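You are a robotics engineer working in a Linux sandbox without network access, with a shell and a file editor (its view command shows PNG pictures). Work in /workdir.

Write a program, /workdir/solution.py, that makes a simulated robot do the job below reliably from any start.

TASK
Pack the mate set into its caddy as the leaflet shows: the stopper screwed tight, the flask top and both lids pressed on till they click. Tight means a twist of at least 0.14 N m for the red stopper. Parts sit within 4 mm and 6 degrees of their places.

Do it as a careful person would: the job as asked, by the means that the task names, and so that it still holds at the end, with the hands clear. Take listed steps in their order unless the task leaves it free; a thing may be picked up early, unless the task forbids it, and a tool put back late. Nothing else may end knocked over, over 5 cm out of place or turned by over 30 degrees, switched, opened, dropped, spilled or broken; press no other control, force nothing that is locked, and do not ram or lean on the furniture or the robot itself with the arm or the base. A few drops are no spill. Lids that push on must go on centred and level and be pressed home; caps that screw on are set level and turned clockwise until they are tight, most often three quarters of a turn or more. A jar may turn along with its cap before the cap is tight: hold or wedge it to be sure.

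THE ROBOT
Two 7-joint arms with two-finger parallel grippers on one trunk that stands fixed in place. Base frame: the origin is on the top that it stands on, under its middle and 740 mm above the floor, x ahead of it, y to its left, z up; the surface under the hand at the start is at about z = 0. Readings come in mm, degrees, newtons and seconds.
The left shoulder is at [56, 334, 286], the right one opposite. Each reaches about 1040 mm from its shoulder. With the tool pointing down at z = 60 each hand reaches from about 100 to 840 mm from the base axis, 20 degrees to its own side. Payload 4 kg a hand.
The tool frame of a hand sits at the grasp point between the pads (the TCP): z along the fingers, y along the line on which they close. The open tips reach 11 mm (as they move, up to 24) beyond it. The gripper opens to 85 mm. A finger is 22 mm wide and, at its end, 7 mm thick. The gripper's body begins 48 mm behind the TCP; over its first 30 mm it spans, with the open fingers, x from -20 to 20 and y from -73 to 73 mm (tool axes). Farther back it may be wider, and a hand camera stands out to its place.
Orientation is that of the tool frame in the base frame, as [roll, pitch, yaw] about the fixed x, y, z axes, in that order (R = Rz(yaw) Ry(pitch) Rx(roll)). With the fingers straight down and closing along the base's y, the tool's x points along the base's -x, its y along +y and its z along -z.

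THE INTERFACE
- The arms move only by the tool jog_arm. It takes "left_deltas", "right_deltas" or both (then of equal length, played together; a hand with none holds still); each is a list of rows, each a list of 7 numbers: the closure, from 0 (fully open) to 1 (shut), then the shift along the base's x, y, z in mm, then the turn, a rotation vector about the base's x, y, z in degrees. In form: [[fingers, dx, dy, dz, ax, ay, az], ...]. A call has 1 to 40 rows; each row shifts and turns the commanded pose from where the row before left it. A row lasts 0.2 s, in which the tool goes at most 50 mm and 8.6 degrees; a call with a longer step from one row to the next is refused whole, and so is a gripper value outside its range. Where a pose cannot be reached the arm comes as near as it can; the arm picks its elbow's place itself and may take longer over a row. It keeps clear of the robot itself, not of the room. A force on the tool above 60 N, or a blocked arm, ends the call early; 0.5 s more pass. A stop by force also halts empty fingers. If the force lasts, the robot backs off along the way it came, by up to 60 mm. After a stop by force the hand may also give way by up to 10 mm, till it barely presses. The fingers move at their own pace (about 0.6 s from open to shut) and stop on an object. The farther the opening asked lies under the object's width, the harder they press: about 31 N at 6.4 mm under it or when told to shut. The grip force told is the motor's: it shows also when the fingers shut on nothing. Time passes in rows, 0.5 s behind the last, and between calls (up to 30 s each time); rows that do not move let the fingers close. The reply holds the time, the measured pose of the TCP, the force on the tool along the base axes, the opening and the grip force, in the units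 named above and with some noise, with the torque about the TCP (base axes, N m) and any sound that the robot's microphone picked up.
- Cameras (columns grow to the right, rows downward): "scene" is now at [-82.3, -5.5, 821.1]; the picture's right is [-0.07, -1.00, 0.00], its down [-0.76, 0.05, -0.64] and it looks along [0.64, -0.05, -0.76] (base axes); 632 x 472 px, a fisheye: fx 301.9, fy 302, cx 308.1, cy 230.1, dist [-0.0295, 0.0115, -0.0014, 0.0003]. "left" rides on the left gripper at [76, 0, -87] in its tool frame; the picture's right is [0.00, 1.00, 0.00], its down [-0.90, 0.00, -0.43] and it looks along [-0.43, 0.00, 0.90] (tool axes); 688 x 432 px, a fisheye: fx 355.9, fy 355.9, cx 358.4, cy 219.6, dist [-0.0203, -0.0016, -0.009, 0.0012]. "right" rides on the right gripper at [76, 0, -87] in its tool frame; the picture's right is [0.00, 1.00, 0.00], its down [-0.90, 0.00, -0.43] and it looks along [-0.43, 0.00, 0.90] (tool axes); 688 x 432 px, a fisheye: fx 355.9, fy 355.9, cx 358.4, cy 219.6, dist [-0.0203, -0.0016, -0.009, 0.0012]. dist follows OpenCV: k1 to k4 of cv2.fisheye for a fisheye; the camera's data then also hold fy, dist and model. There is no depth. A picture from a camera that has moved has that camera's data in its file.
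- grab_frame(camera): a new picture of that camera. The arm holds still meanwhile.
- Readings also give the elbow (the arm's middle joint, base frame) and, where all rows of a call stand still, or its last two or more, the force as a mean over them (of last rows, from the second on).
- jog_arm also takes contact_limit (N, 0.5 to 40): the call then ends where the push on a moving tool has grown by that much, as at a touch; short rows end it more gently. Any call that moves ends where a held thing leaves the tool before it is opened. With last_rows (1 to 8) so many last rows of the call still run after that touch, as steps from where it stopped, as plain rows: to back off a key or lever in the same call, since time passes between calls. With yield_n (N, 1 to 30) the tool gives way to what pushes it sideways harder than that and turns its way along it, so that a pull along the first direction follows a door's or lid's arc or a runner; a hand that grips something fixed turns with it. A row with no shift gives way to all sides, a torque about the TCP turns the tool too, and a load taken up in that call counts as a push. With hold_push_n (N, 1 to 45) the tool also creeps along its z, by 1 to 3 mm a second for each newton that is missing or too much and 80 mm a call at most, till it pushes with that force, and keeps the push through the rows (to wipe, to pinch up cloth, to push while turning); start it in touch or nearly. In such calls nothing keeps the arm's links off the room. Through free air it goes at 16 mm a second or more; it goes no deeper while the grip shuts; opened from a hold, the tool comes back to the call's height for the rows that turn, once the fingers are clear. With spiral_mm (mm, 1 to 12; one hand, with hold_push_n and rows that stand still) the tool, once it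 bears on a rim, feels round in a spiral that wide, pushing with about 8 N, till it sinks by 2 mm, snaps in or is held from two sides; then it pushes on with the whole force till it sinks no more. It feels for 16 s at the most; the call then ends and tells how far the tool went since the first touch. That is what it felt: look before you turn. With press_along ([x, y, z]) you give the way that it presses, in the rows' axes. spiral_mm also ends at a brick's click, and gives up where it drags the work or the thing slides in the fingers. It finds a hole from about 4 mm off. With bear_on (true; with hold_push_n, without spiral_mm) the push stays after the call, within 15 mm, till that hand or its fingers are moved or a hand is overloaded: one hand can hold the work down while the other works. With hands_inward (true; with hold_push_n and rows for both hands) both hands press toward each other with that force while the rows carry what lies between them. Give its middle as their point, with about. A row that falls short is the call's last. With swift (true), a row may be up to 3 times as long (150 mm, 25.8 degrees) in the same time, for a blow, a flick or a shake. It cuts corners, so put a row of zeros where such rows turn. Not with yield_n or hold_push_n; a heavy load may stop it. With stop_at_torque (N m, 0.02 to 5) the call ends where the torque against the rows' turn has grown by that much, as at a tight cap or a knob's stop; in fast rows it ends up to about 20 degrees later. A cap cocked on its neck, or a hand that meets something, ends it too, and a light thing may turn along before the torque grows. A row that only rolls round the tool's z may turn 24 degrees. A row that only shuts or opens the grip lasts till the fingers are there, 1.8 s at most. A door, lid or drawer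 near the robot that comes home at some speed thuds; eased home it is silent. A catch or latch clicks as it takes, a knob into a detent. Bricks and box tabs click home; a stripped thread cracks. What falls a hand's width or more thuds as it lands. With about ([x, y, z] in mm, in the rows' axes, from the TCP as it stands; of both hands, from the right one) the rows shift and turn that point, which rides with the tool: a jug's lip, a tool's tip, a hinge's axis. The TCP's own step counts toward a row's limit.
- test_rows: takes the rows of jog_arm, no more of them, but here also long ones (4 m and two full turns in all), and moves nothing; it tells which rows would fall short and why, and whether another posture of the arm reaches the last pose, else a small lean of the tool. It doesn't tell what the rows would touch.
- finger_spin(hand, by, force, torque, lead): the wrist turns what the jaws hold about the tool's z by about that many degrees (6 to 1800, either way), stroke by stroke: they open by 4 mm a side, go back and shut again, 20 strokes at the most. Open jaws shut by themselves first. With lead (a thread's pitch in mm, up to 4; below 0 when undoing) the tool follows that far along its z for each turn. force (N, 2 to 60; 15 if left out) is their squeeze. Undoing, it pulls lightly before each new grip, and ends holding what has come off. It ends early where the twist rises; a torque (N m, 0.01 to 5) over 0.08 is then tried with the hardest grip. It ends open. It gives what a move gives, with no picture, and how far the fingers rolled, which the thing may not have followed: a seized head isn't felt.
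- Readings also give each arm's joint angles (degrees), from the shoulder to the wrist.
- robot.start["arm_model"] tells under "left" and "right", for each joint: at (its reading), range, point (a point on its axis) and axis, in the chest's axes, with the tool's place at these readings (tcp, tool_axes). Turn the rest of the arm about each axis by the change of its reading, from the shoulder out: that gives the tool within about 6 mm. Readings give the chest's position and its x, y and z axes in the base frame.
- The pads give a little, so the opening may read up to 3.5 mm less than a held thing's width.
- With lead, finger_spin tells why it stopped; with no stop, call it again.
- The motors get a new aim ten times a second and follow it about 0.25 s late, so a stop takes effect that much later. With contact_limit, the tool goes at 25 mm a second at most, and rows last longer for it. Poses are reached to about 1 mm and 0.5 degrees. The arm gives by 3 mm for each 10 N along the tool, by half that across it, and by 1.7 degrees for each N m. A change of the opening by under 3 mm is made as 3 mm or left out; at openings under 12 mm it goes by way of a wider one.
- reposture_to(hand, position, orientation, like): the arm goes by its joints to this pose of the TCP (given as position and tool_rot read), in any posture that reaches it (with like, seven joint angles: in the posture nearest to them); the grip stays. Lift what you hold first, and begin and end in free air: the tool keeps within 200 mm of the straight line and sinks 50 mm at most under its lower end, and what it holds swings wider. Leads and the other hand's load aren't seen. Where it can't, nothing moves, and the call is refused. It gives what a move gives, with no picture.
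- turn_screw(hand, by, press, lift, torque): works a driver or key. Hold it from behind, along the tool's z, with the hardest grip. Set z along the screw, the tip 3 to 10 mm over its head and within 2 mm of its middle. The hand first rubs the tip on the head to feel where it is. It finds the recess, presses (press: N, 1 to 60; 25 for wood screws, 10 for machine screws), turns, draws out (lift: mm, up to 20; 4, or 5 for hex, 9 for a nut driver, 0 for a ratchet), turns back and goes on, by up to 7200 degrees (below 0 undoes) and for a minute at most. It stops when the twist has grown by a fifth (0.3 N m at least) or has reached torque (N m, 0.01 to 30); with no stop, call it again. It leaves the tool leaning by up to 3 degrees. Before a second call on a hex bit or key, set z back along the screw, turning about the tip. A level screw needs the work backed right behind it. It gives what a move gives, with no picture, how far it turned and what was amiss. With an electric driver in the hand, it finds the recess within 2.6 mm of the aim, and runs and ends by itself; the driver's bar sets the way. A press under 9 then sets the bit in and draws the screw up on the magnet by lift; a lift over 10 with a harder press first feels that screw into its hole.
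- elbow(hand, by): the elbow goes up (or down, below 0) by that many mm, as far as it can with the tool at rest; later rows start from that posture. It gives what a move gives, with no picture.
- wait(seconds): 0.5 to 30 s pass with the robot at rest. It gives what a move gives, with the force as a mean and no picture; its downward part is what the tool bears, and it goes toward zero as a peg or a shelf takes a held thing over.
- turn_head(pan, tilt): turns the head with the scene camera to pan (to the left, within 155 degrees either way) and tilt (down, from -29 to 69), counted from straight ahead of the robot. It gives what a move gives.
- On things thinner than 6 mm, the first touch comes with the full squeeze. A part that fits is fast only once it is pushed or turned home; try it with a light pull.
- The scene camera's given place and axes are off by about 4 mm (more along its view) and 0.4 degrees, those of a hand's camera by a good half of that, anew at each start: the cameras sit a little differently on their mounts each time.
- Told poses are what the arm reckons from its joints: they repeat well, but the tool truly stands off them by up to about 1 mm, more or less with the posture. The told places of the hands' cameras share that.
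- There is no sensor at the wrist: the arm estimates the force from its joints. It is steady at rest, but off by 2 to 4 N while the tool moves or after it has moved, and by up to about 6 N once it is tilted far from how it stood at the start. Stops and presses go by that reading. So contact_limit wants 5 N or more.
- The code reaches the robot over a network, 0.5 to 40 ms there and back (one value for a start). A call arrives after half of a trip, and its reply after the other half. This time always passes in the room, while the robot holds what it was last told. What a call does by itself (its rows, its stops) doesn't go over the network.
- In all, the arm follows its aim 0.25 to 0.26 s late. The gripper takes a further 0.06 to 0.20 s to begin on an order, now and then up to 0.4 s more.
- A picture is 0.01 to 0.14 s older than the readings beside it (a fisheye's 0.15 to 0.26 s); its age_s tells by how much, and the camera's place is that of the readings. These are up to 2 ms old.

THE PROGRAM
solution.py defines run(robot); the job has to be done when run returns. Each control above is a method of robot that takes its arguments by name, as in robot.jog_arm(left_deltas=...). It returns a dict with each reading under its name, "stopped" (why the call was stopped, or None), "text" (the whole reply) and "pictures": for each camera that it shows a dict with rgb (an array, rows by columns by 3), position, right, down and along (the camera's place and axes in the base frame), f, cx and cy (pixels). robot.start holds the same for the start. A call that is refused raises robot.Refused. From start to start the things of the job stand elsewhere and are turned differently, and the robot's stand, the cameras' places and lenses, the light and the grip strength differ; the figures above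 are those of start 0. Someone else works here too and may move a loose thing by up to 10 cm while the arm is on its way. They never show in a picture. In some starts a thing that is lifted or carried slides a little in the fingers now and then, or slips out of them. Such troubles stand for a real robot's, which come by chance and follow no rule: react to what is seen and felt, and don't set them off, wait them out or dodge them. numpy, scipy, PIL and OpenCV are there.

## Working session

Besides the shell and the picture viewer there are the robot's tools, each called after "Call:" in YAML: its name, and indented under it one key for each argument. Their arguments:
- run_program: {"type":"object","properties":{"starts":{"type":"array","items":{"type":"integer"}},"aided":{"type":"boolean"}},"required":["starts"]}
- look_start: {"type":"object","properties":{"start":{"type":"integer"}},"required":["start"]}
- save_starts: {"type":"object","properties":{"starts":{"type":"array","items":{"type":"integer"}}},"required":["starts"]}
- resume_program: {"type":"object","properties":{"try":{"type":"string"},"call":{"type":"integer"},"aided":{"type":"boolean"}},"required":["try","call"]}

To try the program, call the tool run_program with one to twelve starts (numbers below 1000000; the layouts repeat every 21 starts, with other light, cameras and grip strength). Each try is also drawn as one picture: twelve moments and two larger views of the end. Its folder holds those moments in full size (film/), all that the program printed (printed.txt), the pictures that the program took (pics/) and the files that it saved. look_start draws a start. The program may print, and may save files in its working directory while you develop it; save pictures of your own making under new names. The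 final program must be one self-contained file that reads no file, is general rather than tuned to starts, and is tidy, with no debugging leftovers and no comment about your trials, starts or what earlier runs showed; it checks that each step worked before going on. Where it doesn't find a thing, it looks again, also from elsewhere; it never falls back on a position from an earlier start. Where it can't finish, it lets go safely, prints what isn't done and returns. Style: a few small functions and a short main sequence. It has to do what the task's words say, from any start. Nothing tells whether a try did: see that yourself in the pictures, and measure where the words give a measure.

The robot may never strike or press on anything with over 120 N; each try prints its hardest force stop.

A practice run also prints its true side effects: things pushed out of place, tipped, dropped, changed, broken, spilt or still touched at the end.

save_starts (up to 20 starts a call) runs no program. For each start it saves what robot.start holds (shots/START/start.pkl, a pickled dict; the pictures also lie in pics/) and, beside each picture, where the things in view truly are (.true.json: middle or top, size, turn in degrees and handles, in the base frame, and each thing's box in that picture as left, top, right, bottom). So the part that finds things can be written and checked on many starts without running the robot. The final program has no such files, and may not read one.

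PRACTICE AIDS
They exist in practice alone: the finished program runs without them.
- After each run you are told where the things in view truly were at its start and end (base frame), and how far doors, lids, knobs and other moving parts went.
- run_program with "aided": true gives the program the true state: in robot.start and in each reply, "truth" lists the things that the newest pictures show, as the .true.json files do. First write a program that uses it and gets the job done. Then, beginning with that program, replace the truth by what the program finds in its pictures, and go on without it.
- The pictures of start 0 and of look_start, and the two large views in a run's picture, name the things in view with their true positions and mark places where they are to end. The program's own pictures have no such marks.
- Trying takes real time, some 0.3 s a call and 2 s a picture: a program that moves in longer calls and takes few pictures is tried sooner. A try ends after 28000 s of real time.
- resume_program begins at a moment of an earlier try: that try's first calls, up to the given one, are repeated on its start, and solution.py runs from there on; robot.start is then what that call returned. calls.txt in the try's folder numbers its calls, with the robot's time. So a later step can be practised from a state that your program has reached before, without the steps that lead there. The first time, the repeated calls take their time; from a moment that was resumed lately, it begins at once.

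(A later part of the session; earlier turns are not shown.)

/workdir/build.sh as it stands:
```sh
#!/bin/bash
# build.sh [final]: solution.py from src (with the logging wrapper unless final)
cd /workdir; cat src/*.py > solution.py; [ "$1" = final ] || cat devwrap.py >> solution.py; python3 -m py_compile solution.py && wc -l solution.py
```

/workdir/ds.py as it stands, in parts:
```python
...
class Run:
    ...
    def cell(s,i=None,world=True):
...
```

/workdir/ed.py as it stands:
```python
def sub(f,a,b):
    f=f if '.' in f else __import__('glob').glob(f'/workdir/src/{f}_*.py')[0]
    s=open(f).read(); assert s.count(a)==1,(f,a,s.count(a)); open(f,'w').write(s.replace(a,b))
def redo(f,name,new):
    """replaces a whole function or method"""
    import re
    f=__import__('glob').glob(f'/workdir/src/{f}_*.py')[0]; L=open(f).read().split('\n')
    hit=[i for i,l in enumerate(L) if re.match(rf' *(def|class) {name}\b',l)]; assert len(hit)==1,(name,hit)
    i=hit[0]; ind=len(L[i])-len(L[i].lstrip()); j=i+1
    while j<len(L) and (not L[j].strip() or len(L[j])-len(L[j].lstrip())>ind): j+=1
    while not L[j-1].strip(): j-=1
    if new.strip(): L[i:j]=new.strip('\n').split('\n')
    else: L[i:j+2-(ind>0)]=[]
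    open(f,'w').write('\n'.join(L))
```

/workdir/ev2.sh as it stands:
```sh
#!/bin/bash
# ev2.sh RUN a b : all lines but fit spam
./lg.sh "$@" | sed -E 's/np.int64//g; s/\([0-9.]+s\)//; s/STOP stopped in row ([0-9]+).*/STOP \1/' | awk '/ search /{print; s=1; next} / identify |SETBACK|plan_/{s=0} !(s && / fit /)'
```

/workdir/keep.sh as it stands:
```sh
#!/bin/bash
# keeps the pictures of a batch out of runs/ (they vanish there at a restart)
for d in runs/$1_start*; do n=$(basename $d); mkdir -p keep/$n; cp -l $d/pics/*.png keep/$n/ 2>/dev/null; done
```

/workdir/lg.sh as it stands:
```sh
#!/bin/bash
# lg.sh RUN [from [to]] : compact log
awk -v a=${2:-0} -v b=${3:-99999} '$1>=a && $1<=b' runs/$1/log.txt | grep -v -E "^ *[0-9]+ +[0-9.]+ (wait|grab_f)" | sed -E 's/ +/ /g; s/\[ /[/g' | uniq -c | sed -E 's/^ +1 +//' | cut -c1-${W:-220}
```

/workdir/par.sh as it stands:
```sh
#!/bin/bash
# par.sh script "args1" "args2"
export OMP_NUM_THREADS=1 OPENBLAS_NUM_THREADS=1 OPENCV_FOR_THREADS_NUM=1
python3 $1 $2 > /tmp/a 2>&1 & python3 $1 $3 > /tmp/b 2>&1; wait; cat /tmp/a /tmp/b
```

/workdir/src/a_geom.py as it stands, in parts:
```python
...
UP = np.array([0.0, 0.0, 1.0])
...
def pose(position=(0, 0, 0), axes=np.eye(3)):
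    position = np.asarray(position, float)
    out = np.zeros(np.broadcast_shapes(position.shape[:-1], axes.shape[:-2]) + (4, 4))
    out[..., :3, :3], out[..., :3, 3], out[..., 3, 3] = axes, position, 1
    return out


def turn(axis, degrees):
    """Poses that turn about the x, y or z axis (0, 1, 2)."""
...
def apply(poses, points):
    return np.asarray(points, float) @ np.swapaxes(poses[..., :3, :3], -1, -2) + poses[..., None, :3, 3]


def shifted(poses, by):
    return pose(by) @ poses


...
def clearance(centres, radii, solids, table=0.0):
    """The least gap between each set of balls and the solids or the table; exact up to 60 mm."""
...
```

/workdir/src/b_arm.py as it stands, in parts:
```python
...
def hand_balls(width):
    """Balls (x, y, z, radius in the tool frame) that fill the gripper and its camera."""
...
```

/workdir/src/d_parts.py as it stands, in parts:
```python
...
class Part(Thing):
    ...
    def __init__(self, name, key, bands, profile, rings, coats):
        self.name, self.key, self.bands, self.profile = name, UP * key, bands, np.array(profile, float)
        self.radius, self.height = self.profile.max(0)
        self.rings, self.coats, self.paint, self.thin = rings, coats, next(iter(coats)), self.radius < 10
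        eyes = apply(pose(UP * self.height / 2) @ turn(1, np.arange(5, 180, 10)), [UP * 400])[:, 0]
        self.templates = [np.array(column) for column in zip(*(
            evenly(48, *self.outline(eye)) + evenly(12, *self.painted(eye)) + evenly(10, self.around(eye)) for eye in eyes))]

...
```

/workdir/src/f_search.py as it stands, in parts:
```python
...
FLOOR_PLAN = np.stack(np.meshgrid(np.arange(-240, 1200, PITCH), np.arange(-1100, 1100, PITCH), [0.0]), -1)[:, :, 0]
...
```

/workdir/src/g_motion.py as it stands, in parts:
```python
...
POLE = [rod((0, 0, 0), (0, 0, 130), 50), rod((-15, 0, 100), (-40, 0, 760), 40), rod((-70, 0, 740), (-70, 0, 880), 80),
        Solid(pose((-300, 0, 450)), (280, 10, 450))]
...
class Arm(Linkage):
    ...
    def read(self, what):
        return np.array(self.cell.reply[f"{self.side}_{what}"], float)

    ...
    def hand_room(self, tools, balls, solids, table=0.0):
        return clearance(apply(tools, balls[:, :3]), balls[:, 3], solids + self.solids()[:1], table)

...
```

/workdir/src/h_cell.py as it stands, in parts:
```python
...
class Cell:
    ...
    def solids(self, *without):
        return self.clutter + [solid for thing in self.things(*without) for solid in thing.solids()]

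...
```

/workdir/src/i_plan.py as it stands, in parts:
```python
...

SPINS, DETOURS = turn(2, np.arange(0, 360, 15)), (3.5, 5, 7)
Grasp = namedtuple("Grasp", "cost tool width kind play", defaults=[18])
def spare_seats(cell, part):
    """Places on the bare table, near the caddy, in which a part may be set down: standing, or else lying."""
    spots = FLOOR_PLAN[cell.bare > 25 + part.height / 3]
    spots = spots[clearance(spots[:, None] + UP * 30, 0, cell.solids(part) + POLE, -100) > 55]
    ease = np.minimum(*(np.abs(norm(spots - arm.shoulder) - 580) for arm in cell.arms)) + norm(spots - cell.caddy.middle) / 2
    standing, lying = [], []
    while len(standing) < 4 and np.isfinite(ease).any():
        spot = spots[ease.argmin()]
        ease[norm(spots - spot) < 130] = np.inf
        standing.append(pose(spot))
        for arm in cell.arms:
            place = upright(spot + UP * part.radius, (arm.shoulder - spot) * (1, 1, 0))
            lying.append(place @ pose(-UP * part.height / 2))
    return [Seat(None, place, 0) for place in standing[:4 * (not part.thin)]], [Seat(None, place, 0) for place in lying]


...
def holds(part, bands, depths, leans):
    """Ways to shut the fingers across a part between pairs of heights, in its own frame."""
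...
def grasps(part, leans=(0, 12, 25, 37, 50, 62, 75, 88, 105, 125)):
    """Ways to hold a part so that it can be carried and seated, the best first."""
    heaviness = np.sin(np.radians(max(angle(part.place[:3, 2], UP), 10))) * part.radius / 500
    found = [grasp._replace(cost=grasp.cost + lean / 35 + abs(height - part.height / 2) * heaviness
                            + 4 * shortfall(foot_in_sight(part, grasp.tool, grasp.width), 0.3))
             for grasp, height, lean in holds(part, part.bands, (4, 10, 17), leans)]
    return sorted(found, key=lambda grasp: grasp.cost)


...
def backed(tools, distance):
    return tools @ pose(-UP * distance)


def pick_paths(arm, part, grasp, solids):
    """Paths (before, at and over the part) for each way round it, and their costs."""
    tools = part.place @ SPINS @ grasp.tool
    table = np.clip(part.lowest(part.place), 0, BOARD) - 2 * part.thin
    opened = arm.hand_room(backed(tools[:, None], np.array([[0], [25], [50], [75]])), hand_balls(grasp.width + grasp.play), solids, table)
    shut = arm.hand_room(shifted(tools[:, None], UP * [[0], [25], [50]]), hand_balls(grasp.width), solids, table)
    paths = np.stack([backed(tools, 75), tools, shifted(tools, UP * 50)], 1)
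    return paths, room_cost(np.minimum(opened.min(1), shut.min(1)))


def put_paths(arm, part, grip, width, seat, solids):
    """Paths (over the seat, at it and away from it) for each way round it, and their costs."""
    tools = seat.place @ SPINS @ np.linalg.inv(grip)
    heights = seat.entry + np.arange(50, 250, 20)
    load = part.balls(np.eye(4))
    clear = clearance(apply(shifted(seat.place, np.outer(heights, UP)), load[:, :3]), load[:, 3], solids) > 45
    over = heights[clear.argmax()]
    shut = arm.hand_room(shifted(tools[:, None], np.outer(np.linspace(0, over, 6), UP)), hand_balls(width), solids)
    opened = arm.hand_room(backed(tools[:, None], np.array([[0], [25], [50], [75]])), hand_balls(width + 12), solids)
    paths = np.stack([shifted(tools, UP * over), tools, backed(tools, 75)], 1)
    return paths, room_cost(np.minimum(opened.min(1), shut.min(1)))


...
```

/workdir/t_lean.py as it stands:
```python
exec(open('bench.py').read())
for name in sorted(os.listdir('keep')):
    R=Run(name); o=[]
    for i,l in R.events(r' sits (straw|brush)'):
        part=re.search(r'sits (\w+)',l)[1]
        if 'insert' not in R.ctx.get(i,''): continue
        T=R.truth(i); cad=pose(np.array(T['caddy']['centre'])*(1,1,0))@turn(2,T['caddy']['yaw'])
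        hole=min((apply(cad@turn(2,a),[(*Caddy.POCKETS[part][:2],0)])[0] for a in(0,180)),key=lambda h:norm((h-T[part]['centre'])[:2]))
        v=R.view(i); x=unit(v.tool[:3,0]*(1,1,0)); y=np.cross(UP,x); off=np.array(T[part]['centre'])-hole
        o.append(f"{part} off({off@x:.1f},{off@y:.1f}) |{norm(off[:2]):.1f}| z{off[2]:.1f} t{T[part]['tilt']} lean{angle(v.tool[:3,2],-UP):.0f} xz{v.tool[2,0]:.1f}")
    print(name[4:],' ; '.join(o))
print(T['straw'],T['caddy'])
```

```bash
cd /workdir; cat > /tmp/e1.py <<'EOF'
exec(open('/workdir/ed.py').read())
sub('i','holds(part, part.bands, (4, 10, 17), leans)','holds(part, part.bands, (-3, 0.5) * part.thin + (4, 10, 17), leans)')
sub('i','''            lying.append(place @ pose(-UP * part.height / 2))
''','''            if clearance(apply(place, [UP * 120]) + UP * 40, 0, solids, -100) > 50:
                lying.append(place @ pose(-UP * part.height / 2))
''')
sub('i','''    spots = FLOOR_PLAN[cell.bare > 25 + part.height / 3]
    spots = spots[clearance(spots[:, None] + UP * 30, 0, cell.solids(part) + POLE, -100) > 55]
''','''    spots, solids = FLOOR_PLAN[cell.bare > 25 + part.height / 3], cell.solids(part) + POLE
    spots = spots[clearance(spots[:, None] + UP * 30, part.height / 4, solids, -100) > 50]
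''')
sub('i','while len(standing) < 4 and np.isfinite(ease).any():','while len(standing) < 6 and np.isfinite(ease).any():')
sub('i','for place in lying]','for place in lying[:8]]')
sub('i','''    shut = arm.hand_room(shifted(tools[:, None], np.outer(np.linspace(0, over, 6), UP)), hand_balls(width), solids)
    opened = arm.hand_room(backed(tools[:, None], np.array([[0], [25], [50], [75]])), hand_balls(width + 12), solids)
''','''    shut = arm.hand_room(raised(tools, np.linspace(0, over, 6)), hand_balls(width), solids, -2 * part.thin)
    opened = arm.hand_room(backed(tools[:, None], BACKING), hand_balls(width + 12), solids, -2 * part.thin)
''')
sub('i','''    opened = arm.hand_room(backed(tools[:, None], np.array([[0], [25], [50], [75]])), hand_balls(grasp.width + grasp.play), solids, table)
    shut = arm.hand_room(shifted(tools[:, None], UP * [[0], [25], [50]]), hand_balls(grasp.width), solids, table)
''','''    opened = arm.hand_room(backed(tools[:, None], BACKING), hand_balls(grasp.width + grasp.play), solids, table)
    shut = arm.hand_room(raised(tools, (0, 25, 50)), hand_balls(grasp.width), solids, table)
''')
sub('i','''def pick_paths(''','''def raised(tools, heights):
    return shifted(tools[:, None], np.outer(heights, UP))


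def pick_paths(''')
sub('i','SPINS, DETOURS = turn(2, np.arange(0, 360, 15)), (3.5, 5, 7)','SPINS, BACKING, DETOURS = turn(2, np.arange(0, 360, 15)), np.array([[0], [25], [50], [75]]), (3.5, 5, 7)')
EOF
python3 /tmp/e1.py; (timeout 1500 ./par.sh t_mc.py "0 120 2" "1 120 2" > /tmp/mc.txt 2>&1 &) ; sleep 575; cat /tmp/a /tmp/b
```

```text
Traceback (most recent call last):
  File "/workdir/t_mc.py", line 40, in <module>
    ok,o=chain(c,p); good+=ok; n+=1
         ~~~~~^^^^^
  File "/workdir/t_mc.py", line 24, in chain
    m=plan_move(c,p,c.arms)
  File "/workdir/src/i_plan.py", line 139, in plan_move
    best, least = best_move(cell, part, [seat_of(cell, part)], arms, ready, 25)
                  ~~~~~~~~~^^^^^^^^^^^^^^^^^^^^^^^^^^^^^^^^^^^^^^^^^^^^^^^^^^^^
  File "/workdir/src/i_plan.py", line 119, in best_move
    for grasp, arm in product(nips(part) if seats is None else grasps(part), arms):
                                                               ~~~~~~^^^^^^
  File "/workdir/src/i_plan.py", line 58, in grasps
    for grasp, height, lean in holds(part, part.bands, (-3, 0.5) * part.thin + (4, 10, 17), leans)]
                                                       ~~~~~~~~~~^~~~~~~~~~~
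TypeError: can't multiply sequence by non-int of type 'numpy.bool'
Traceback (most recent call last):
  File "/workdir/t_mc.py", line 40, in <module>
    ok,o=chain(c,p); good+=ok; n+=1
         ~~~~~^^^^^
  File "/workdir/t_mc.py", line 24, in chain
    m=plan_move(c,p,c.arms)
  File "/workdir/src/i_plan.py", line 139, in plan_move
    best, least = best_move(cell, part, [seat_of(cell, part)], arms, ready, 25)
                  ~~~~~~~~~^^^^^^^^^^^^^^^^^^^^^^^^^^^^^^^^^^^^^^^^^^^^^^^^^^^^
  File "/workdir/src/i_plan.py", line 119, in best_move
    for grasp, arm in product(nips(part) if seats is None else grasps(part), arms):
                                                               ~~~~~~^^^^^^
  File "/workdir/src/i_plan.py", line 58, in grasps
    for grasp, height, lean in holds(part, part.bands, (-3, 0.5) * part.thin + (4, 10, 17), leans)]
                                                       ~~~~~~~~~~^~~~~~~~~~~
TypeError: can't multiply sequence by non-int of type 'numpy.bool'
```

```bash
cd /workdir; sed -i 's/self.rings, self.coats, self.paint, self.thin = rings, coats, next(iter(coats)), self.radius < 10/self.rings, self.coats, self.paint, self.thin = rings, coats, next(iter(coats)), bool(self.radius < 10)/' src/d_parts.py
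timeout 400 ./par.sh sim.py "0 2" "10 15" | cut -c1-200; grep -h -E "plan_move|grab_f" runs/sim0/log.txt | cut -c1-130 | head -40
```

```text
== 0
The mate set is packed.
clock 1070 real 159 cpu 133 calls 601 pics 103 MB 143
== 2
The mate set is packed.
clock 970 real 71 cpu 199 calls 543 pics 93 MB 143
== 10
The mate set is packed.
clock 932 real 101 cpu 76 calls 525 pics 92 MB 134
== 15
The mate set is packed.
clock 1002 real 91 cpu 160 calls 565 pics 99 MB 149
   8   13.3 grab_f survey>look_from_head scene
  11   17.3 grab_f survey>sweep>look_at>look left
  15   25.5 grab_f survey>sweep>look_at>look left
  19   34.8 grab_f survey>sweep>look_at>look left
  23   42.5 grab_f survey>sweep>look_at>look left
  26   47.5 grab_f survey>sweep>look_at>look left
  29   52.3 grab_f survey>sweep>look_at>look left
  32   56.6 grab_f survey>sweep>look_at>look left
  38   70.2 grab_f survey>sweep>look_at>look left
  42   79.4 grab_f survey>sweep>look_at>look left
  48   94.3 grab_f find>sweep>look_at>look left
  53  105.6 grab_f find>sweep>look_at>look right
  60  120.5 grab_f calibrate>look_round>look_at>look left
  64  128.6 grab_f calibrate>look_round>look_at>look left
  68  138.1 grab_f calibrate>look_round>look_at>look left
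  75  154.5 grab_f calibrate>look_round>look_at>look right
  81  168.3 grab_f calibrate>look_round>look_at>look right
  85  175.9 grab_f calibrate>look_round>look_at>look right
  85  175.9   plan_move flask left (0, 0) h126 cost 1.9  (0.3s)
  92  194.1 grab_f inspect>look_round>look_at>look left
  98  208.1 grab_f inspect>look_round>look_at>look left
  98  208.1   plan_move flask left (0, 0) h126 cost 1.9  (0.3s)
 102  211.8 grab_f pick>reach_for>reach_for>look left
 108  218.8 grab_f pack>move>pick>look left
 113  225.8 grab_f put>insert>line_up>look left
 116  227.9 grab_f put>insert>line_up>look left
 122  235.7 grab_f move>put>insert>look left
 122  235.7   plan_move stopper right (37, 180) h38 cost 3.0  (4.0s)
 129  250.6 grab_f inspect>look_round>look_at>look right
 133  260.3 grab_f inspect>look_round>look_at>look right
 133  260.3   plan_move stopper right (62, 180) h35 cost 4.7  (3.3s)
 138  271.2 grab_f pick>reach_for>reach_for>look right
 144  278.2 grab_f pack>move>pick>look right
 150  289.0 grab_f put>insert>line_up>look right
 153  291.1 grab_f put>insert>line_up>look right
 159  297.3 grab_f move>put>insert>look right
 163  303.0 grab_f screw>reach_for>reach_for>look right
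 171  315.9 grab_f pack>screw>look left
 180  421.5   plan_move flask top left (0, 0) h48 cost 0.7  (1.0s)
 188  443.0 grab_f inspect>look_round>look_at>look left
```

```bash
cd /workdir; ./build.sh; mkdir -p old/src_027; cp src/*.py old/src_027/
```

```text
1848 solution.py
```

Call:
run_program:
  starts: [22,34,36,19,6,24,30,31,42,44,46,51]
  aided: true

```text
start 22: the program ran to its end; ended at 925 s after 480 calls; force stops 0; side effects: none; picture: runs/027_start22/film.png
truly, at the start (base frame, mm): mate caddy middle [538.0, -187.0, 23.0], turned -49.0 degrees; blue flask middle [298.0, -574.0, 29.0], turned -82.0 degrees; green yerba tin middle [506.0, 31.0, 58.0], turned 174.0 degrees; white sugar tin middle [503.0, 148.0, 51.0], turned -95.0 degrees; small gourd middle [482.0, -429.0, 47.0], turned 38.0 degrees; metal straw middle [445.0, 91.0, 92.0], turned 87.0 degrees; straw brush middle [451.0, 148.0, 83.0], turned 86.0 degrees; red stopper middle [667.0, -559.0, 18.0], turned -69.0 degrees; flask top middle [559.0, -539.0, 35.0], turned -147.0 degrees; green tin lid middle [654.0, 202.0, 19.0], turned -10.0 degrees; white tin lid middle [599.0, 29.0, 22.0], turned -30.0 degrees; flask board middle [527.0, -508.0, 4.0], turned 94.0 degrees; tin board middle [531.0, 116.0, 19.0], turned 87.0 degrees; mate set leaflet middle [263.0, -223.0, 133.0], turned 88.0 degrees; sky-blue t-shirt middle [384.0, -773.0, 32.0], its own corners (two of the hem, then the upper outer ends) [[380.0, -694.0, 1.0], [388.0, -766.0, 1.0], [286.0, -822.0, 1.0], [461.0, -718.0, 1.0]], the middle of its top edge [362.0, -857.0, 5.0], 20% lying open
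truly, at the end (base frame, mm): mate caddy middle [538.0, -187.0, 23.0], turned -49.0 degrees; blue flask middle [473.0, -100.0, 95.0], turned -169.0 degrees; green yerba tin middle [524.0, -153.0, 62.0], turned -37.0 degrees; white sugar tin middle [570.0, -200.0, 55.0], turned -112.0 degrees; small gourd middle [608.0, -262.0, 51.0], turned 75.0 degrees; metal straw middle [507.0, -211.0, 96.0], turned 50.0 degrees; straw brush middle [547.0, -256.0, 87.0], turned 63.0 degrees; flask top middle [473.0, -100.0, 179.0], turned -93.0 degrees; green tin lid middle [524.0, -153.0, 116.0], turned -11.0 degrees; white tin lid middle [570.0, -200.0, 101.0], turned -118.0 degrees; sky-blue t-shirt middle [384.0, -773.0, 32.0], its own corners (two of the hem, then the upper outer ends) [[380.0, -694.0, 1.0], [388.0, -766.0, 1.0], [286.0, -822.0, 1.0], [461.0, -718.0, 1.0]], the middle of its top edge [362.0, -857.0, 5.0], 20% lying open
The mate set is packed.
clock 925 real 1440 cpu 113 calls 480 pics 89 MB 226

start 34: the program ran to its end; ended at 930 s after 489 calls; force stops 0; side effects: none; picture: runs/027_start34/film.png
truly, at the start (base frame, mm): mate caddy middle [563.0, 74.0, 23.0], turned -46.0 degrees; blue flask middle [253.0, -96.0, 91.0], turned -178.0 degrees; green yerba tin middle [597.0, 341.0, 58.0], turned 136.0 degrees; white sugar tin middle [757.0, 322.0, 51.0], turned -109.0 degrees; small gourd middle [293.0, 62.0, 47.0], turned 21.0 degrees; metal straw middle [654.0, 378.0, 92.0], turned 45.0 degrees; straw brush middle [696.0, 417.0, 83.0], turned 45.0 degrees; red stopper middle [351.0, -59.0, 23.0], turned -63.0 degrees; flask top middle [411.0, -148.0, 35.0], turned -122.0 degrees; green tin lid middle [856.0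, 355.0, 22.0], turned 6.0 degrees; white tin lid middle [747.0, 204.0, 22.0], turned 14.0 degrees; flask board middle [311.0, -85.0, 4.0], turned 45.0 degrees; mate set leaflet middle [413.0, 416.0, 133.0], turned 51.0 degrees
truly, at the end (base frame, mm): mate caddy middle [563.0, 74.0, 23.0], turned -46.0 degrees; blue flask middle [494.0, 156.0, 95.0], turned -126.0 degrees; green yerba tin middle [547.0, 108.0, 62.0], turned -21.0 degrees; white sugar tin middle [596.0, 63.0, 55.0], turned -105.0 degrees; small gourd middle [638.0, 6.0, 51.0], turned 46.0 degrees; metal straw middle [535.0, 50.0, 96.0], turned 12.0 degrees; straw brush middle [576.0, 8.0, 87.0], turned 4.0 degrees; flask top middle [494.0, 156.0, 179.0], turned -84.0 degrees; green tin lid middle [547.0, 108.0, 116.0], turned 57.0 degrees; white tin lid middle [596.0, 63.0, 101.0], turned -11.0 degrees; mate set leaflet middle [413.0, 416.0, 133.0], turned 51.0 degrees
The mate set is packed.
clock 930 real 1436 cpu 120 calls 489 pics 91 MB 232

start 36: the program ran to its end; ended at 1246 s after 608 calls; force stops 0; side effects: none; picture: runs/027_start36/film.png
truly, at the start (base frame, mm): mate caddy middle [444.0, -36.0, 23.0], turned -157.0 degrees; blue flask middle [212.0, -320.0, 29.0], turned 86.0 degrees; green yerba tin middle [434.0, 296.0, 58.0], turned 128.0 degrees; white sugar tin middle [602.0, 274.0, 22.0], turned -91.0 degrees; small gourd middle [396.0, -346.0, 47.0], turned -111.0 degrees; metal straw middle [331.0, 297.0, 92.0], turned 92.0 degrees; straw brush middle [332.0, 354.0, 83.0], turned 92.0 degrees; red stopper middle [281.0, -214.0, 17.0], turned 105.0 degrees; flask top middle [557.0, -386.0, 31.0], turned 130.0 degrees; green tin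 lid middle [557.0, 415.0, 18.0], turned 103.0 degrees; white tin lid middle [515.0, 274.0, 22.0], turned -4.0 degrees; flask board middle [426.0, -297.0, 4.0], turned 88.0 degrees; tin board middle [415.0, 330.0, 19.0], turned 92.0 degrees; mate set leaflet middle [163.0, -12.0, 133.0], turned 90.0 degrees
truly, at the end (base frame, mm): mate caddy middle [444.0, -36.0, 23.0], turned -157.0 degrees; blue flask middle [546.0, -1.0, 95.0], turned 57.0 degrees; green yerba tin middle [483.0, -34.0, 62.0], turned -127.0 degrees; white sugar tin middle [424.0, -63.0, 55.0], turned -173.0 degrees; small gourd middle [353.0, -83.0, 51.0], turned -71.0 degrees; metal straw middle [431.0, -1.0, 96.0], turned 39.0 degrees; straw brush middle [375.0, -27.0, 87.0], turned 41.0 degrees; flask top middle [546.0, -1.0, 179.0], turned 178.0 degrees; green tin lid middle [483.0, -34.0, 116.0], turned 60.0 degrees; white tin lid middle [424.0, -63.0, 101.0], turned -44.0 degrees; sky-blue t-shirt middle [284.0, -573.0, 32.0], its own corners (two of the hem, then the upper outer ends) [[280.0, -494.0, 1.0], [288.0, -566.0, 1.0], [186.0, -622.0, 1.0], [361.0, -518.0, 1.0]], the middle of its top edge [262.0, -657.0, 5.0], 20% lying open
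Setback: the flask slipped out of the fingers
The mate set is packed.
clock 1246 real 1884 cpu 237 calls 608 pics 111 MB 246

start 19: the program ran to its end; ended at 1032 s after 522 calls; force stops 0; side effects: none; picture: runs/027_start19/film.png
truly, at the start (base frame, mm): mate caddy middle [533.0, 193.0, 23.0], turned 72.0 degrees; blue flask middle [868.0, -53.0, 29.0], turned 1.0 degrees; green yerba tin middle [379.0, 279.0, 50.0], turned -71.0 degrees; white sugar tin middle [158.0, 144.0, 51.0], turned -111.0 degrees; small gourd middle [718.0, 75.0, 43.0], turned 74.0 degrees; metal straw middle [266.0, 80.0, 92.0], turned -176.0 degrees; straw brush middle [209.0, 79.0, 83.0], turned -176.0 degrees; red stopper middle [917.0, 340.0, 18.0], turned 170.0 degrees; flask top middle [766.0, 286.0, 35.0], turned -134.0 degrees; green tin lid middle [166.0, 287.0, 20.0], turned -46.0 degrees; white tin lid middle [254.0, 232.0, 22.0], turned 26.0 degrees; mate set leaflet middle [477.0, -106.0, 133.0], turned 176.0 degrees; tin board middle [231.0, 163.0, 19.0], turned -176.0 degrees
truly, at the end (base frame, mm): mate caddy middle [533.0, 193.0, 23.0], turned 72.0 degrees; blue flask middle [491.0, 93.0, 95.0], turned -37.0 degrees; green yerba tin middle [511.0, 162.0, 62.0], turned -53.0 degrees; white sugar tin middle [528.0, 226.0, 55.0], turned -80.0 degrees; small gourd middle [559.0, 291.0, 51.0], turned 97.0 degrees; metal straw middle [568.0, 178.0, 96.0], turned -141.0 degrees; straw brush middle [584.0, 235.0, 87.0], turned -107.0 degrees; flask top middle [491.0, 93.0, 179.0], turned -155.0 degrees; green tin lid middle [511.0, 162.0, 116.0], turned 53.0 degrees; white tin lid middle [528.0, 226.0, 101.0], turned -83.0 degrees
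The mate set is packed.
clock 1032 real 1563 cpu 168 calls 522 pics 93 MB 215

start 6: the program ran to its end; ended at 1083 s after 559 calls; force stops 0; side effects: none; picture: runs/027_start6/film.png
truly, at the start (base frame, mm): mate caddy middle [615.0, -215.0, 23.0], turned -110.0 degrees; blue flask middle [685.0, -704.0, 29.0], turned 17.0 degrees; green yerba tin middle [456.0, -48.0, 50.0], turned 48.0 degrees; white sugar tin middle [523.0, 194.0, 51.0], turned 44.0 degrees; small gourd middle [390.0, -494.0, 43.0], turned -37.0 degrees; metal straw middle [464.0, 90.0, 92.0], turned 88.0 degrees; straw brush middle [469.0, 147.0, 83.0], turned 88.0 degrees; red stopper middle [490.0, -451.0, 23.0], turned 146.0 degrees; flask top middle [664.0, -434.0, 32.0], turned -92.0 degrees; green tin lid middle [646.0, 226.0, 20.0], turned -2.0 degrees; white tin lid middle [599.0, 96.0, 22.0], turned 43.0 degrees; mate set leaflet middle [257.0, -215.0, 133.0], turned 93.0 degrees; tin board middle [550.0, 117.0, 19.0], turned 88.0 degrees; flask board middle [530.0, -490.0, 4.0], turned 90.0 degrees
truly, at the end (base frame, mm): mate caddy middle [615.0, -215.0, 23.0], turned -110.0 degrees; blue flask middle [660.0, -116.0, 95.0], turned -26.0 degrees; green yerba tin middle [639.0, -185.0, 62.0], turned -14.0 degrees; white sugar tin middle [621.0, -248.0, 55.0], turned -5.0 degrees; small gourd middle [584.0, -314.0, 51.0], turned 3.0 degrees; metal straw middle [580.0, -201.0, 96.0], turned 54.0 degrees; straw brush middle [560.0, -259.0, 87.0], turned 51.0 degrees; flask top middle [660.0, -116.0, 179.0], turned -68.0 degrees; green tin lid middle [639.0, -185.0, 116.0], turned -78.0 degrees; white tin lid middle [621.0, -248.0, 101.0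], turned 18.0 degrees; sky-blue t-shirt middle [384.0, -773.0, 32.0], its own corners (two of the hem, then the upper outer ends) [[380.0, -694.0, 1.0], [388.0, -766.0, 1.0], [286.0, -822.0, 1.0], [461.0, -718.0, 1.0]], the middle of its top edge [362.0, -857.0, 5.0], 20% lying open
The mate set is packed.
clock 1083 real 1601 cpu 161 calls 559 pics 103 MB 239

start 24: the program ran to its end; ended at 1079 s after 565 calls; force stops 0; side effects: none; picture: runs/027_start24/film.png
truly, at the start (base frame, mm): mate caddy middle [594.0, -208.0, 23.0], turned -103.0 degrees; blue flask middle [617.0, -435.0, 91.0], turned 120.0 degrees; green yerba tin middle [425.0, -68.0, 50.0], turned -6.0 degrees; white sugar tin middle [516.0, 283.0, 22.0], turned -6.0 degrees; small gourd middle [393.0, -416.0, 44.0], turned -101.0 degrees; metal straw middle [445.0, 80.0, 92.0], turned 90.0 degrees; straw brush middle [448.0, 137.0, 83.0], turned 90.0 degrees; red stopper middle [568.0, -538.0, 23.0], turned 94.0 degrees; flask top middle [663.0, -576.0, 31.0], turned 134.0 degrees; green tin lid middle [632.0, 222.0, 19.0], turned 100.0 degrees; white tin lid middle [509.0, 41.0, 22.0], turned 179.0 degrees; flask board middle [530.0, -490.0, 4.0], turned 90.0 degrees; mate set leaflet middle [248.0, -215.0, 133.0], turned 89.0 degrees; tin board middle [530.0, 110.0, 19.0], turned 90.0 degrees; sky-blue t-shirt middle [384.0, -773.0, 32.0], its own corners (two of the hem, then the upper outer ends) [[380.0, -694.0, 1.0], [388.0, -766.0, 1.0], [286.0, -822.0, 1.0], [461.0, -718.0, 1.0]], the middle of its top edge [362.0, -857.0, 5.0], 20% lying open
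truly, at the end (base frame, mm): mate caddy middle [594.0, -209.0, 23.0], turned -103.0 degrees; blue flask middle [626.0, -106.0, 95.0], turned 154.0 degrees; green yerba tin middle [615.0, -176.0, 62.0], turned 107.0 degrees; white sugar tin middle [603.0, -242.0, 55.0], turned -169.0 degrees; small gourd middle [577.0, -309.0, 51.0], turned 122.0 degrees; metal straw middle [557.0, -197.0, 96.0], turned 58.0 degrees; straw brush middle [543.0, -253.0, 87.0], turned 74.0 degrees; flask top middle [626.0, -106.0, 179.0], turned -143.0 degrees; green tin lid middle [615.0, -176.0, 116.0], turned 90.0 degrees; white tin lid middle [603.0, -242.0, 101.0], turned 146.0 degrees; sky-blue t-shirt middle [384.0, -773.0, 32.0], its own corners (two of the hem, then the upper outer ends) [[380.0, -694.0, 1.0], [388.0, -766.0, 1.0], [286.0, -822.0, 1.0], [461.0, -718.0, 1.0]], the middle of its top edge [362.0, -857.0, 5.0], 20% lying open
Setback: the brush doesn't seem to sit right
The mate set is packed.
clock 1080 real 1610 cpu 137 calls 565 pics 104 MB 233

start 30: the program ran to its end; ended at 967 s after 515 calls; force stops 0; side effects: none; picture: runs/027_start30/film.png
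truly, at the start (base frame, mm): mate caddy middle [543.0, 200.0, 23.0], turned -152.0 degrees; blue flask middle [932.0, 230.0, 91.0], turned 142.0 degrees; green yerba tin middle [334.0, 140.0, 58.0], turned -115.0 degrees; white sugar tin middle [188.0, 279.0, 51.0], turned 94.0 degrees; small gourd middle [772.0, 203.0, 47.0], turned 89.0 degrees; metal straw middle [270.0, 95.0, 92.0], turned -180.0 degrees; straw brush middle [213.0, 98.0, 83.0], turned 180.0 degrees; red stopper middle [846.0, 265.0, 23.0], turned -60.0 degrees; flask top middle [752.0, 300.0, 31.0], turned -173.0 degrees; green tin lid middle [136.0, 102.0, 21.0], turned 74.0 degrees; white tin lid middle [309.0, 220.0, 22.0], turned 14.0 degrees; mate set leaflet middle [484.0, -104.0, 133.0], turned -168.0 degrees; tin board middle [240.0, 180.0, 19.0], turned -180.0 degrees
truly, at the end (base frame, mm): mate caddy middle [541.0, 199.0, 23.0], turned -152.0 degrees; blue flask middle [640.0, 243.0, 95.0], turned 91.0 degrees; green yerba tin middle [580.0, 206.0, 62.0], turned 144.0 degrees; white sugar tin middle [523.0, 171.0, 55.0], turned -160.0 degrees; small gourd middle [454.0, 147.0, 51.0], turned 7.0 degrees; metal straw middle [527.0, 233.0, 96.0], turned -145.0 degrees; straw brush middle [473.0, 203.0, 87.0], turned -143.0 degrees; flask top middle [640.0, 243.0, 179.0], turned 170.0 degrees; green tin lid middle [580.0, 206.0, 116.0], turned -6.0 degrees; white tin lid middle [523.0, 171.0, 101.0], turned 15.0 degrees
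Setback: the brush doesn't seem to sit right
The mate set is packed.
clock 967 real 1505 cpu 128 calls 515 pics 98 MB 227

start 31: the program ran to its end; ended at 495 s after 165 calls; force stops 0; side effects: none; picture: runs/027_start31/film.png
truly, at the start (base frame, mm): mate caddy middle [606.0, 193.0, 23.0], turned -91.0 degrees; blue flask middle [922.0, -41.0, 29.0], turned -179.0 degrees; green yerba tin middle [417.0, 259.0, 50.0], turned -171.0 degrees; white sugar tin middle [145.0, 93.0, 51.0], turned 34.0 degrees; small gourd middle [749.0, 98.0, 47.0], turned -176.0 degrees; metal straw middle [265.0, 116.0, 92.0], turned -179.0 degrees; straw brush middle [207.0, 118.0, 83.0], turned -179.0 degrees; red stopper middle [869.0, 152.0, 23.0], turned 99.0 degrees; flask top middle [775.0, 318.0, 31.0], turned -92.0 degrees; green tin lid middle [139.0, 252.0, 22.0], turned 107.0 degrees; white tin lid middle [405.0, 82.0, 14.0], turned 44.0 degrees; mate set leaflet middle [458.0, -105.0, 133.0], turned 169.0 degrees; tin board middle [234.0, 201.0, 19.0], turned -179.0 degrees
truly, at the end (base frame, mm): mate caddy middle [606.0, 193.0, 23.0], turned -91.0 degrees; blue flask middle [1007.0, -37.0, 29.0], turned -176.0 degrees; green yerba tin middle [417.0, 259.0, 50.0], turned -171.0 degrees; white sugar tin middle [145.0, 93.0, 51.0], turned 34.0 degrees; small gourd middle [749.0, 98.0, 47.0], turned -176.0 degrees; metal straw middle [265.0, 116.0, 92.0], turned -179.0 degrees; straw brush middle [207.0, 118.0, 83.0], turned -179.0 degrees; red stopper middle [869.0, 152.0, 23.0], turned 99.0 degrees; flask top middle [775.0, 318.0, 31.0], turned -92.0 degrees; green tin lid middle [139.0, 252.0, 22.0], turned 107.0 degrees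; white tin lid middle [405.0, 82.0, 14.0], turned 44.0 degrees
Setback: the flask slipped out of the fingers
Setback: no grasp brings the flask to its place
Setback: no grasp brings the flask to its place
Setback: no grasp brings the flask to its place
Setback: no grasp brings the flask to its place
Not done: flask, stopper, flask top, white tin, green tin, green lid, white lid, gourd, straw, brush
clock 495 real 977 cpu 224 calls 165 pics 35 MB 220

start 42: the program ran to its end; ended at 1523 s after 752 calls; force stops 0; side effects: none; picture: runs/027_start42/film.png
truly, at the start (base frame, mm): mate caddy middle [537.0, 64.0, 23.0], turned -70.0 degrees; blue flask middle [185.0, -81.0, 91.0], turned -81.0 degrees; green yerba tin middle [733.0, 331.0, 58.0], turned 45.0 degrees; white sugar tin middle [824.0, 487.0, 22.0], turned -47.0 degrees; small gourd middle [350.0, -20.0, 47.0], turned -38.0 degrees; metal straw middle [654.0, 379.0, 92.0], turned 45.0 degrees; straw brush middle [696.0, 417.0, 83.0], turned 45.0 degrees; red stopper middle [394.0, -230.0, 18.0], turned 47.0 degrees; flask top middle [414.0, -82.0, 35.0], turned -56.0 degrees; green tin lid middle [863.0, 338.0, 22.0], turned 170.0 degrees; white tin lid middle [663.0, 174.0, 14.0], turned 131.0 degrees; mate set leaflet middle [341.0, 342.0, 133.0], turned 54.0 degrees; flask board middle [316.0, -90.0, 4.0], turned 42.0 degrees; tin board middle [735.0, 340.0, 19.0], turned 45.0 degrees
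truly, at the end (base frame, mm): mate caddy middle [537.0, 64.0, 23.0], turned -70.0 degrees; blue flask middle [506.0, 168.0, 95.0], turned -24.0 degrees; green yerba tin middle [537.0, 101.0, 62.0], turned 57.0 degrees; white sugar tin middle [563.0, 41.0, 55.0], turned 100.0 degrees; small gourd middle [579.0, -30.0, 51.0], turned -16.0 degrees; metal straw middle [500.0, 52.0, 96.0], turned 12.0 degrees; straw brush middle [522.0, -1.0, 87.0], turned 5.0 degrees; flask top middle [506.0, 168.0, 179.0], turned -28.0 degrees; green tin lid middle [537.0, 101.0, 116.0], turned -90.0 degrees; white tin lid middle [563.0, 41.0, 101.0], turned 121.0 degrees; mate set leaflet middle [341.0, 342.0, 133.0], turned 54.0 degrees
Setback: the straw doesn't seem to sit right
Setback: the straw isn't where it was
Setback: the straw isn't where it was
Setback: the straw isn't where it was
The mate set is packed.
clock 1523 real 2137 cpu 263 calls 752 pics 147 MB 269

start 44: the program ran to its end; ended at 1282 s after 619 calls; force stops 0; side effects: mt yerba lid on the floor; picture: runs/027_start44/film.png
truly, at the start (base frame, mm): mate caddy middle [520.0, 239.0, 23.0], turned -40.0 degrees; blue flask middle [812.0, 180.0, 91.0], turned -145.0 degrees; green yerba tin middle [287.0, 183.0, 58.0], turned 175.0 degrees; white sugar tin middle [76.0, 186.0, 22.0], turned -93.0 degrees; small gourd middle [652.0, 74.0, 31.0], turned 117.0 degrees; metal straw middle [259.0, 105.0, 92.0], turned 175.0 degrees; straw brush middle [202.0, 113.0, 83.0], turned 175.0 degrees; red stopper middle [741.0, 252.0, 23.0], turned 97.0 degrees; flask top middle [952.0, 285.0, 31.0], turned 159.0 degrees; green tin lid middle [241.0, 271.0, 22.0], turned 139.0 degrees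; white tin lid middle [323.0, 267.0, 22.0], turned -102.0 degrees; mate set leaflet middle [413.0, -86.0, 133.0], turned 171.0 degrees; tin board middle [237.0, 192.0, 19.0], turned 175.0 degrees
truly, at the end (base frame, mm): mate caddy middle [520.0, 239.0, 23.0], turned -40.0 degrees; blue flask middle [441.0, 315.0, 95.0], turned -80.0 degrees; green yerba tin middle [499.0, 271.0, 62.0], turned 131.0 degrees; white sugar tin middle [552.0, 232.0, 55.0], turned 102.0 degrees; small gourd middle [652.0, 74.0, 31.0], turned 117.0 degrees; metal straw middle [259.0, 105.0, 92.0], turned 175.0 degrees; straw brush middle [202.0, 113.0, 83.0], turned 175.0 degrees; flask top middle [441.0, 315.0, 179.0], turned 103.0 degrees; green tin lid middle [-276.0, 1198.0, -726.0], turned -121.0 degrees; white tin lid middle [323.0, 267.0, 22.0], turned -102.0 degrees
Setback: the green tin slipped out of the fingers
Setback: the green lid slipped out of the fingers
Setback: the green lid isn't where it was
Setback: the green lid isn't where it was
Setback: the green lid isn't where it was
Setback: the green lid isn't where it was
Not done: green lid, white lid, gourd, straw, brush
clock 1282 real 1745 cpu 181 calls 619 pics 131 MB 264

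start 46: the program ran to its end; ended at 899 s after 479 calls; force stops 0; side effects: none; picture: runs/027_start46/film.png
truly, at the start (base frame, mm): mate caddy middle [436.0, -15.0, 23.0], turned 30.0 degrees; blue flask middle [357.0, -374.0, 91.0], turned -131.0 degrees; green yerba tin middle [401.0, 239.0, 58.0], turned 8.0 degrees; white sugar tin middle [402.0, 356.0, 51.0], turned -145.0 degrees; small gourd middle [339.0, -223.0, 47.0], turned 79.0 degrees; metal straw middle [341.0, 306.0, 92.0], turned 80.0 degrees; straw brush middle [353.0, 362.0, 83.0], turned 80.0 degrees; red stopper middle [543.0, -280.0, 23.0], turned 18.0 degrees; flask top middle [473.0, -378.0, 35.0], turned 90.0 degrees; green tin lid middle [562.0, 402.0, 19.0], turned 46.0 degrees; white tin lid middle [498.0, 198.0, 20.0], turned -54.0 degrees; tin board middle [430.0, 321.0, 19.0], turned 80.0 degrees; flask board middle [427.0, -287.0, 4.0], turned 84.0 degrees; mate set leaflet middle [164.0, 48.0, 133.0], turned 91.0 degrees
truly, at the end (base frame, mm): mate caddy middle [436.0, -15.0, 23.0], turned 30.0 degrees; blue flask middle [339.0, -64.0, 95.0], turned -77.0 degrees; green yerba tin middle [399.0, -24.0, 62.0], turned 169.0 degrees; white sugar tin middle [454.0, 12.0, 55.0], turned -71.0 degrees; small gourd middle [520.0, 41.0, 51.0], turned 135.0 degrees; metal straw middle [453.0, -51.0, 96.0], turned 45.0 degrees; straw brush middle [506.0, -21.0, 87.0], turned 42.0 degrees; flask top middle [339.0, -64.0, 179.0], turned 135.0 degrees; green tin lid middle [399.0, -24.0, 116.0], turned -46.0 degrees; white tin lid middle [454.0, 12.0, 101.0], turned -46.0 degrees; sky-blue t-shirt middle [284.0, -573.0, 32.0], its own corners (two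 of the hem, then the upper outer ends) [[280.0, -494.0, 1.0], [288.0, -566.0, 1.0], [186.0, -622.0, 1.0], [361.0, -518.0, 1.0]], the middle of its top edge [262.0, -657.0, 5.0], 20% lying open
The mate set is packed.
clock 899 real 1444 cpu 113 calls 479 pics 91 MB 238

start 51: the program ran to its end; ended at 1076 s after 574 calls; force stops 0; side effects: none; picture: runs/027_start51/film.png
truly, at the start (base frame, mm): mate caddy middle [543.0, 200.0, 23.0], turned -152.0 degrees; blue flask middle [932.0, 230.0, 91.0], turned 142.0 degrees; green yerba tin middle [334.0, 140.0, 58.0], turned -115.0 degrees; white sugar tin middle [188.0, 279.0, 51.0], turned 94.0 degrees; small gourd middle [772.0, 203.0, 47.0], turned 89.0 degrees; metal straw middle [270.0, 95.0, 92.0], turned -180.0 degrees; straw brush middle [213.0, 98.0, 83.0], turned 180.0 degrees; red stopper middle [846.0, 265.0, 23.0], turned -60.0 degrees; flask top middle [752.0, 300.0, 31.0], turned -173.0 degrees; green tin lid middle [136.0, 102.0, 21.0], turned 74.0 degrees; white tin lid middle [309.0, 220.0, 22.0], turned 14.0 degrees; mate set leaflet middle [484.0, -104.0, 133.0], turned -168.0 degrees; tin board middle [240.0, 180.0, 19.0], turned -180.0 degrees
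truly, at the end (base frame, mm): mate caddy middle [542.0, 200.0, 23.0], turned -152.0 degrees; blue flask middle [642.0, 244.0, 95.0], turned 82.0 degrees; green yerba tin middle [580.0, 206.0, 62.0], turned 69.0 degrees; white sugar tin middle [524.0, 171.0, 55.0], turned -15.0 degrees; small gourd middle [455.0, 147.0, 51.0], turned 72.0 degrees; metal straw middle [526.0, 234.0, 96.0], turned -145.0 degrees; straw brush middle [472.0, 208.0, 87.0], turned -153.0 degrees; flask top middle [642.0, 244.0, 179.0], turned 178.0 degrees; green tin lid middle [580.0, 206.0, 116.0], turned -24.0 degrees; white tin lid middle [524.0, 171.0, 101.0], turned 20.0 degrees
Setback: the green lid isn't where it was
Setback: the brush doesn't seem to sit right
The mate set is packed.
clock 1076 real 1604 cpu 144 calls 574 pics 109 MB 245
```

```bash
cd /workdir; ./keep.sh 027; ./ev2.sh 027_start31 80 135 | cut -c1-190; echo; python3 t_lean.py | tail -13 | head -12
```

```text
81 185.1 search caddy v3 [0.46, 0.34, 0.31, 0.3] [606.9 190.1 23. ] T0 err[0.9 -2.9 0. ] t0 
81 185.1 identify caddy [606.7 192.7 23.2] T0 err[0.7 -0.3 0.2] t0 share 0.98 like 0.44 mount [0.5 -2.3 -0.4] [0.29, 0.0, -0.34] 
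81 185.1 plan_move flask right (62, 180) h131 cost 6.5 
82 212.0 jog_ar move>inspect>look_round>fingers r p[491.2 191.8 119.3] F[0. 1.1 -0.3] w85.1
83 215.2 repost look_at>go>travel>hop r p[835.2 -43.8 155.6] F[0.3 0.9 -1.5] w85.1 q[25 60 -2 47 23 43 82]
86 219.3 repost look_at>go>travel>hop r p[860.5 -105.4 156.2] F[-0.2 1.5 -1.8] w85.1 q[7 63 -3 39 -23 52 47]
88 220.3 search flask v2 [0.65, 0.55, 0.39, 0.35] [921.7 -41.5 30.1] T92 err[-0.3 -0.5 1.1] t90 
88 220.3 identify flask [922.1 -41.1 29.2] T90 err[0.1 -0.1 0.2] t90 share 0.88 like 0.64 
88 220.3 plan_move flask right (50, 0) h171 cost 2.1 DRAW 
89 244.9 jog_ar move>drag>reach_for>fingers r p[860.4 -105.2 156.3] F[-0.2 1.4 -1.8] w50.4
90 247.8 repost reach_for>go>travel>hop r p[866.6 -136.5 115. ] F[0.7 0.6 -0.5] w50.4 q[1 68 -2 39 -39 52 3]
91 250.8 repost reach_for>go>travel>hop r p[883.3 -179.3 89.4] F[0.3 2.2 -0.3] w50.4 q[-5 74 -1 39 -56 53 -41]
93 251.8 fit flask v3 share 0.86 [922.1 -41.2 29. ] T90 err[0.1 -0.2 0. ] t90 
94 253.2 jog_ar move>drag>reach_for>slide r p[892.3 -162. 73.8] F[0.2 1.5 -1.4] w50.4
95 255.9 jog_ar move>drag>reach_for>slide r p[914.2 -129.5 41.1] F[0.6 0.7 -0.7] w50.4
96 257.4 jog_ar move>drag>reach_for>fingers r p[915.3 -130.3 41.9] F[0.2 1.3 1.4] w38.0
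97 258.8 jog_ar pack>move>drag>slide r p[915.2 -130.3 54.1] F[1.7 1.4 -2.8] w38.0
98 263.5 jog_ar pack>move>drag>slide r p[818.9 -155.6 53.3] F[1. 2.1 -2.4] w38.0
99 264.7 jog_ar pack>move>drag>feel r p[819.5 -155.9 42.4] F[0.6 1.5 0.5] w37.5
100 266.0 jog_ar move>drag>let_go>fingers r p[818.6 -155.9 42.6] F[1. 1.3 -0.8] w49.2
101 267.9 jog_ar move>drag>let_go>slide r p[786.2 -205.5 89.3] F[0.8 1.7 -1.8] w49.2
101 267.9 plan_move flask right (50, 180) h95 cost 2.6 
102 270.3 jog_ar move>inspect>look_round>fingers r p[786.2 -205.1 89.4] F[1. 1.7 -1.7] w85.1
103 273.7 repost look_at>go>travel>hop r p[789.2 -103.5 173.4] F[0.9 1.5 -0.3] w85.1 q[13 59 1 39 -12 66 -25]
106 278.6 repost look_at>go>travel>hop r p[779.1 -85.9 169. ] F[0.7 1.3 -1.3] w85.1 q[18 58 -1 41 -1 64 34]
107 282.3 repost look_at>go>travel>hop r p[773.9 -66.3 173. ] F[0.4 2.2 -1.3] w85.1 q[23 57 -1 42 10 62 94]
109 283.3 search flask v2 [0.67, 0.57, 0.37, 0.37] [831. -65.2 30. ] T90 err[-0. -0.2 1. ] t90 
109 283.3 identify flask [831.7 -65.6 28.9] T90 err[0.7 -0.6 -0.1] t90 share 0.94 like 0.68 
109 283.3 plan_move flask right (50, 180) h95 cost 2.6 
110 287.9 jog_ar move>pick>reach_for>fingers r p[773.9 -66.3 173. ] F[0.4 2.1 -1.3] w76.4
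111 290.2 repost reach_for>go>travel>hop r p[809.2 -126.3 94.2] F[0.8 1.8 -1.9] w76.4 q[-8 69 -25 47 -22 51 110]
113 291.2 fit flask v3 share 0.93 [831.6 -65.8 28.6] T90 err[0.6 -0.8 -0.4] t90 
114 292.6 jog_ar move>pick>reach_for>slide r p[815.2 -108.9 77. ] F[0.8 0.9 -1.7] w76.4
115 295.2 jog_ar move>pick>reach_for>slide r p[827.6 -78.6 39.7] F[0.5 1. -1.7] w76.4
116 296.8 jog_ar move>pick>reach_for>fingers r p[827.6 -78.7 39.7] F[0.8 0.6 -1.4] w57.5
117 298.5 jog_ar pack>move>pick>slide r p[827.8 -77.9 89.4] F[1.2 1.6 -4.2] w57.5
119 299.5 measure_grip flask share 0.93 grip [65.4 -0.3 70.7] was [65.6 0. 70.4] tilted 0.2 [832. -65.3 77.8] T90 err[0. -0.3 -1.2] t90 
120 302.5 repost carry>go>travel>hop r p[828.6 -78.8 173.6] F[0.6 1. -1.1] w2.3 q[-1 68 -23 34 -20 61 99] STOP stopped (right hand): the held thing left the tool; the commanded pose is now t
120 302.5 SETBACK the flask slipped out of the fingers
121 302.9 jog_ar recover>find_again>fingers l p[225.8 615.3 372.7] F[-0.4 -0.6 -1.9] w85.1 STOP 1
122 304.6 jog_ar recover>find_again>fingers r p[827.8 -79.2 172.4] F[1.3 1. -1.9] w85.1
123 306.8 repost look_at>go>travel>hop r p[733.8 -56.2 321. ] F[1.2 1.6 -1.8] w85.1 q[25 50 -2 30 10 82 94]
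126 311.8 repost look_at>go>travel>hop r p[728.8 -130.9 321.5] F[0. 0.8 -1. ] w85.1 q[12 44 0 41 -11 78 34]
128 312.8 search flask v2 [0.54, 0.47, 0.46, 0.35] [1000.4 -37.3 33.1] T94 err[-6.6 -0.3 4.1] t90 
129 315.4 repost look_at>go>travel>hop r p[830.8 -40.4 284.9] F[-0.4 1.2 -1. ] w85.1 q[26 56 0 32 16 62 30]
131 316.4 search flask v3 [0.61, 0.53, 0.4, 0.35] [1008.5 -37.1 30.3] T91 err[1.5 -0.1 1.3] t90 
131 316.4 plan_move flask NONE 
132 332.6 jog_ar move>inspect>look_round>fingers r p[830.7 -40.7 285.6] F[0. 2. -1.6] w85.1
133 336.7 repost look_at>go>travel>hop r p[925.5 -119.9 129. ] F[-0.2 1.4 -1.2] w85.1 q[3 71 -1 36 -47 42 10]

start19 straw off(1.4,-0.4) |1.5| z96.0 t0 lean0 xz0.0 ; brush off(-3.3,-0.7) |3.4| z87.0 t2 lean0 xz0.0
start22 straw off(-1.0,-0.7) |1.2| z96.0 t0 lean0 xz-0.0 ; brush off(-0.4,0.3) |0.5| z87.0 t1 lean0 xz0.0
start24 straw off(1.6,-0.0) |1.6| z96.0 t0 lean0 xz0.0 ; brush off(-4.3,-0.9) |4.4| z87.0 t4 lean1 xz-0.0 ; brush off(-4.0,-0.8) |4.1| z87.0 t2 lean12 xz0.2
start30 straw off(2.0,0.7) |2.1| z96.0 t0 lean1 xz0.0 ; brush off(2.8,-3.0) |4.1| z87.0 t3 lean0 xz-0.0 ; brush off(2.1,-1.4) |2.5| z87.0 t2 lean12 xz0.2
start31 
start34 straw off(1.2,0.2) |1.2| z96.0 t0 lean0 xz0.0 ; brush off(-1.8,1.1) |2.1| z87.0 t1 lean0 xz-0.0
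start36 straw off(0.8,-0.1) |0.8| z96.0 t0 lean11 xz-0.2 ; brush off(-3.4,0.4) |3.4| z87.0 t2 lean1 xz-0.0
start42 straw off(2.9,-2.7) |3.9| z96.0 t3 lean0 xz-0.0 ; straw off(-1.0,-0.4) |1.1| z96.0 t0 lean0 xz0.0 ; brush off(-1.5,2.2) |2.6| z87.0 t2 lean0 xz0.0
start44 
start46 straw off(2.1,-0.3) |2.1| z96.0 t0 lean0 xz0.0 ; brush off(-2.1,-0.8) |2.2| z87.0 t2 lean0 xz0.0
start51 straw off(0.5,0.1) |0.5| z96.0 t0 lean1 xz-0.0 ; brush off(3.6,2.3) |4.2| z87.0 t4 lean0 xz0.0 ; brush off(-1.9,0.4) |1.9| z87.0 t1 lean12 xz0.2
start6 straw off(0.8,-0.4) |0.9| z96.0 t0 lean1 xz0.0 ; brush off(-2.6,-0.1) |2.6| z87.0 t1 lean0 xz0.0
```

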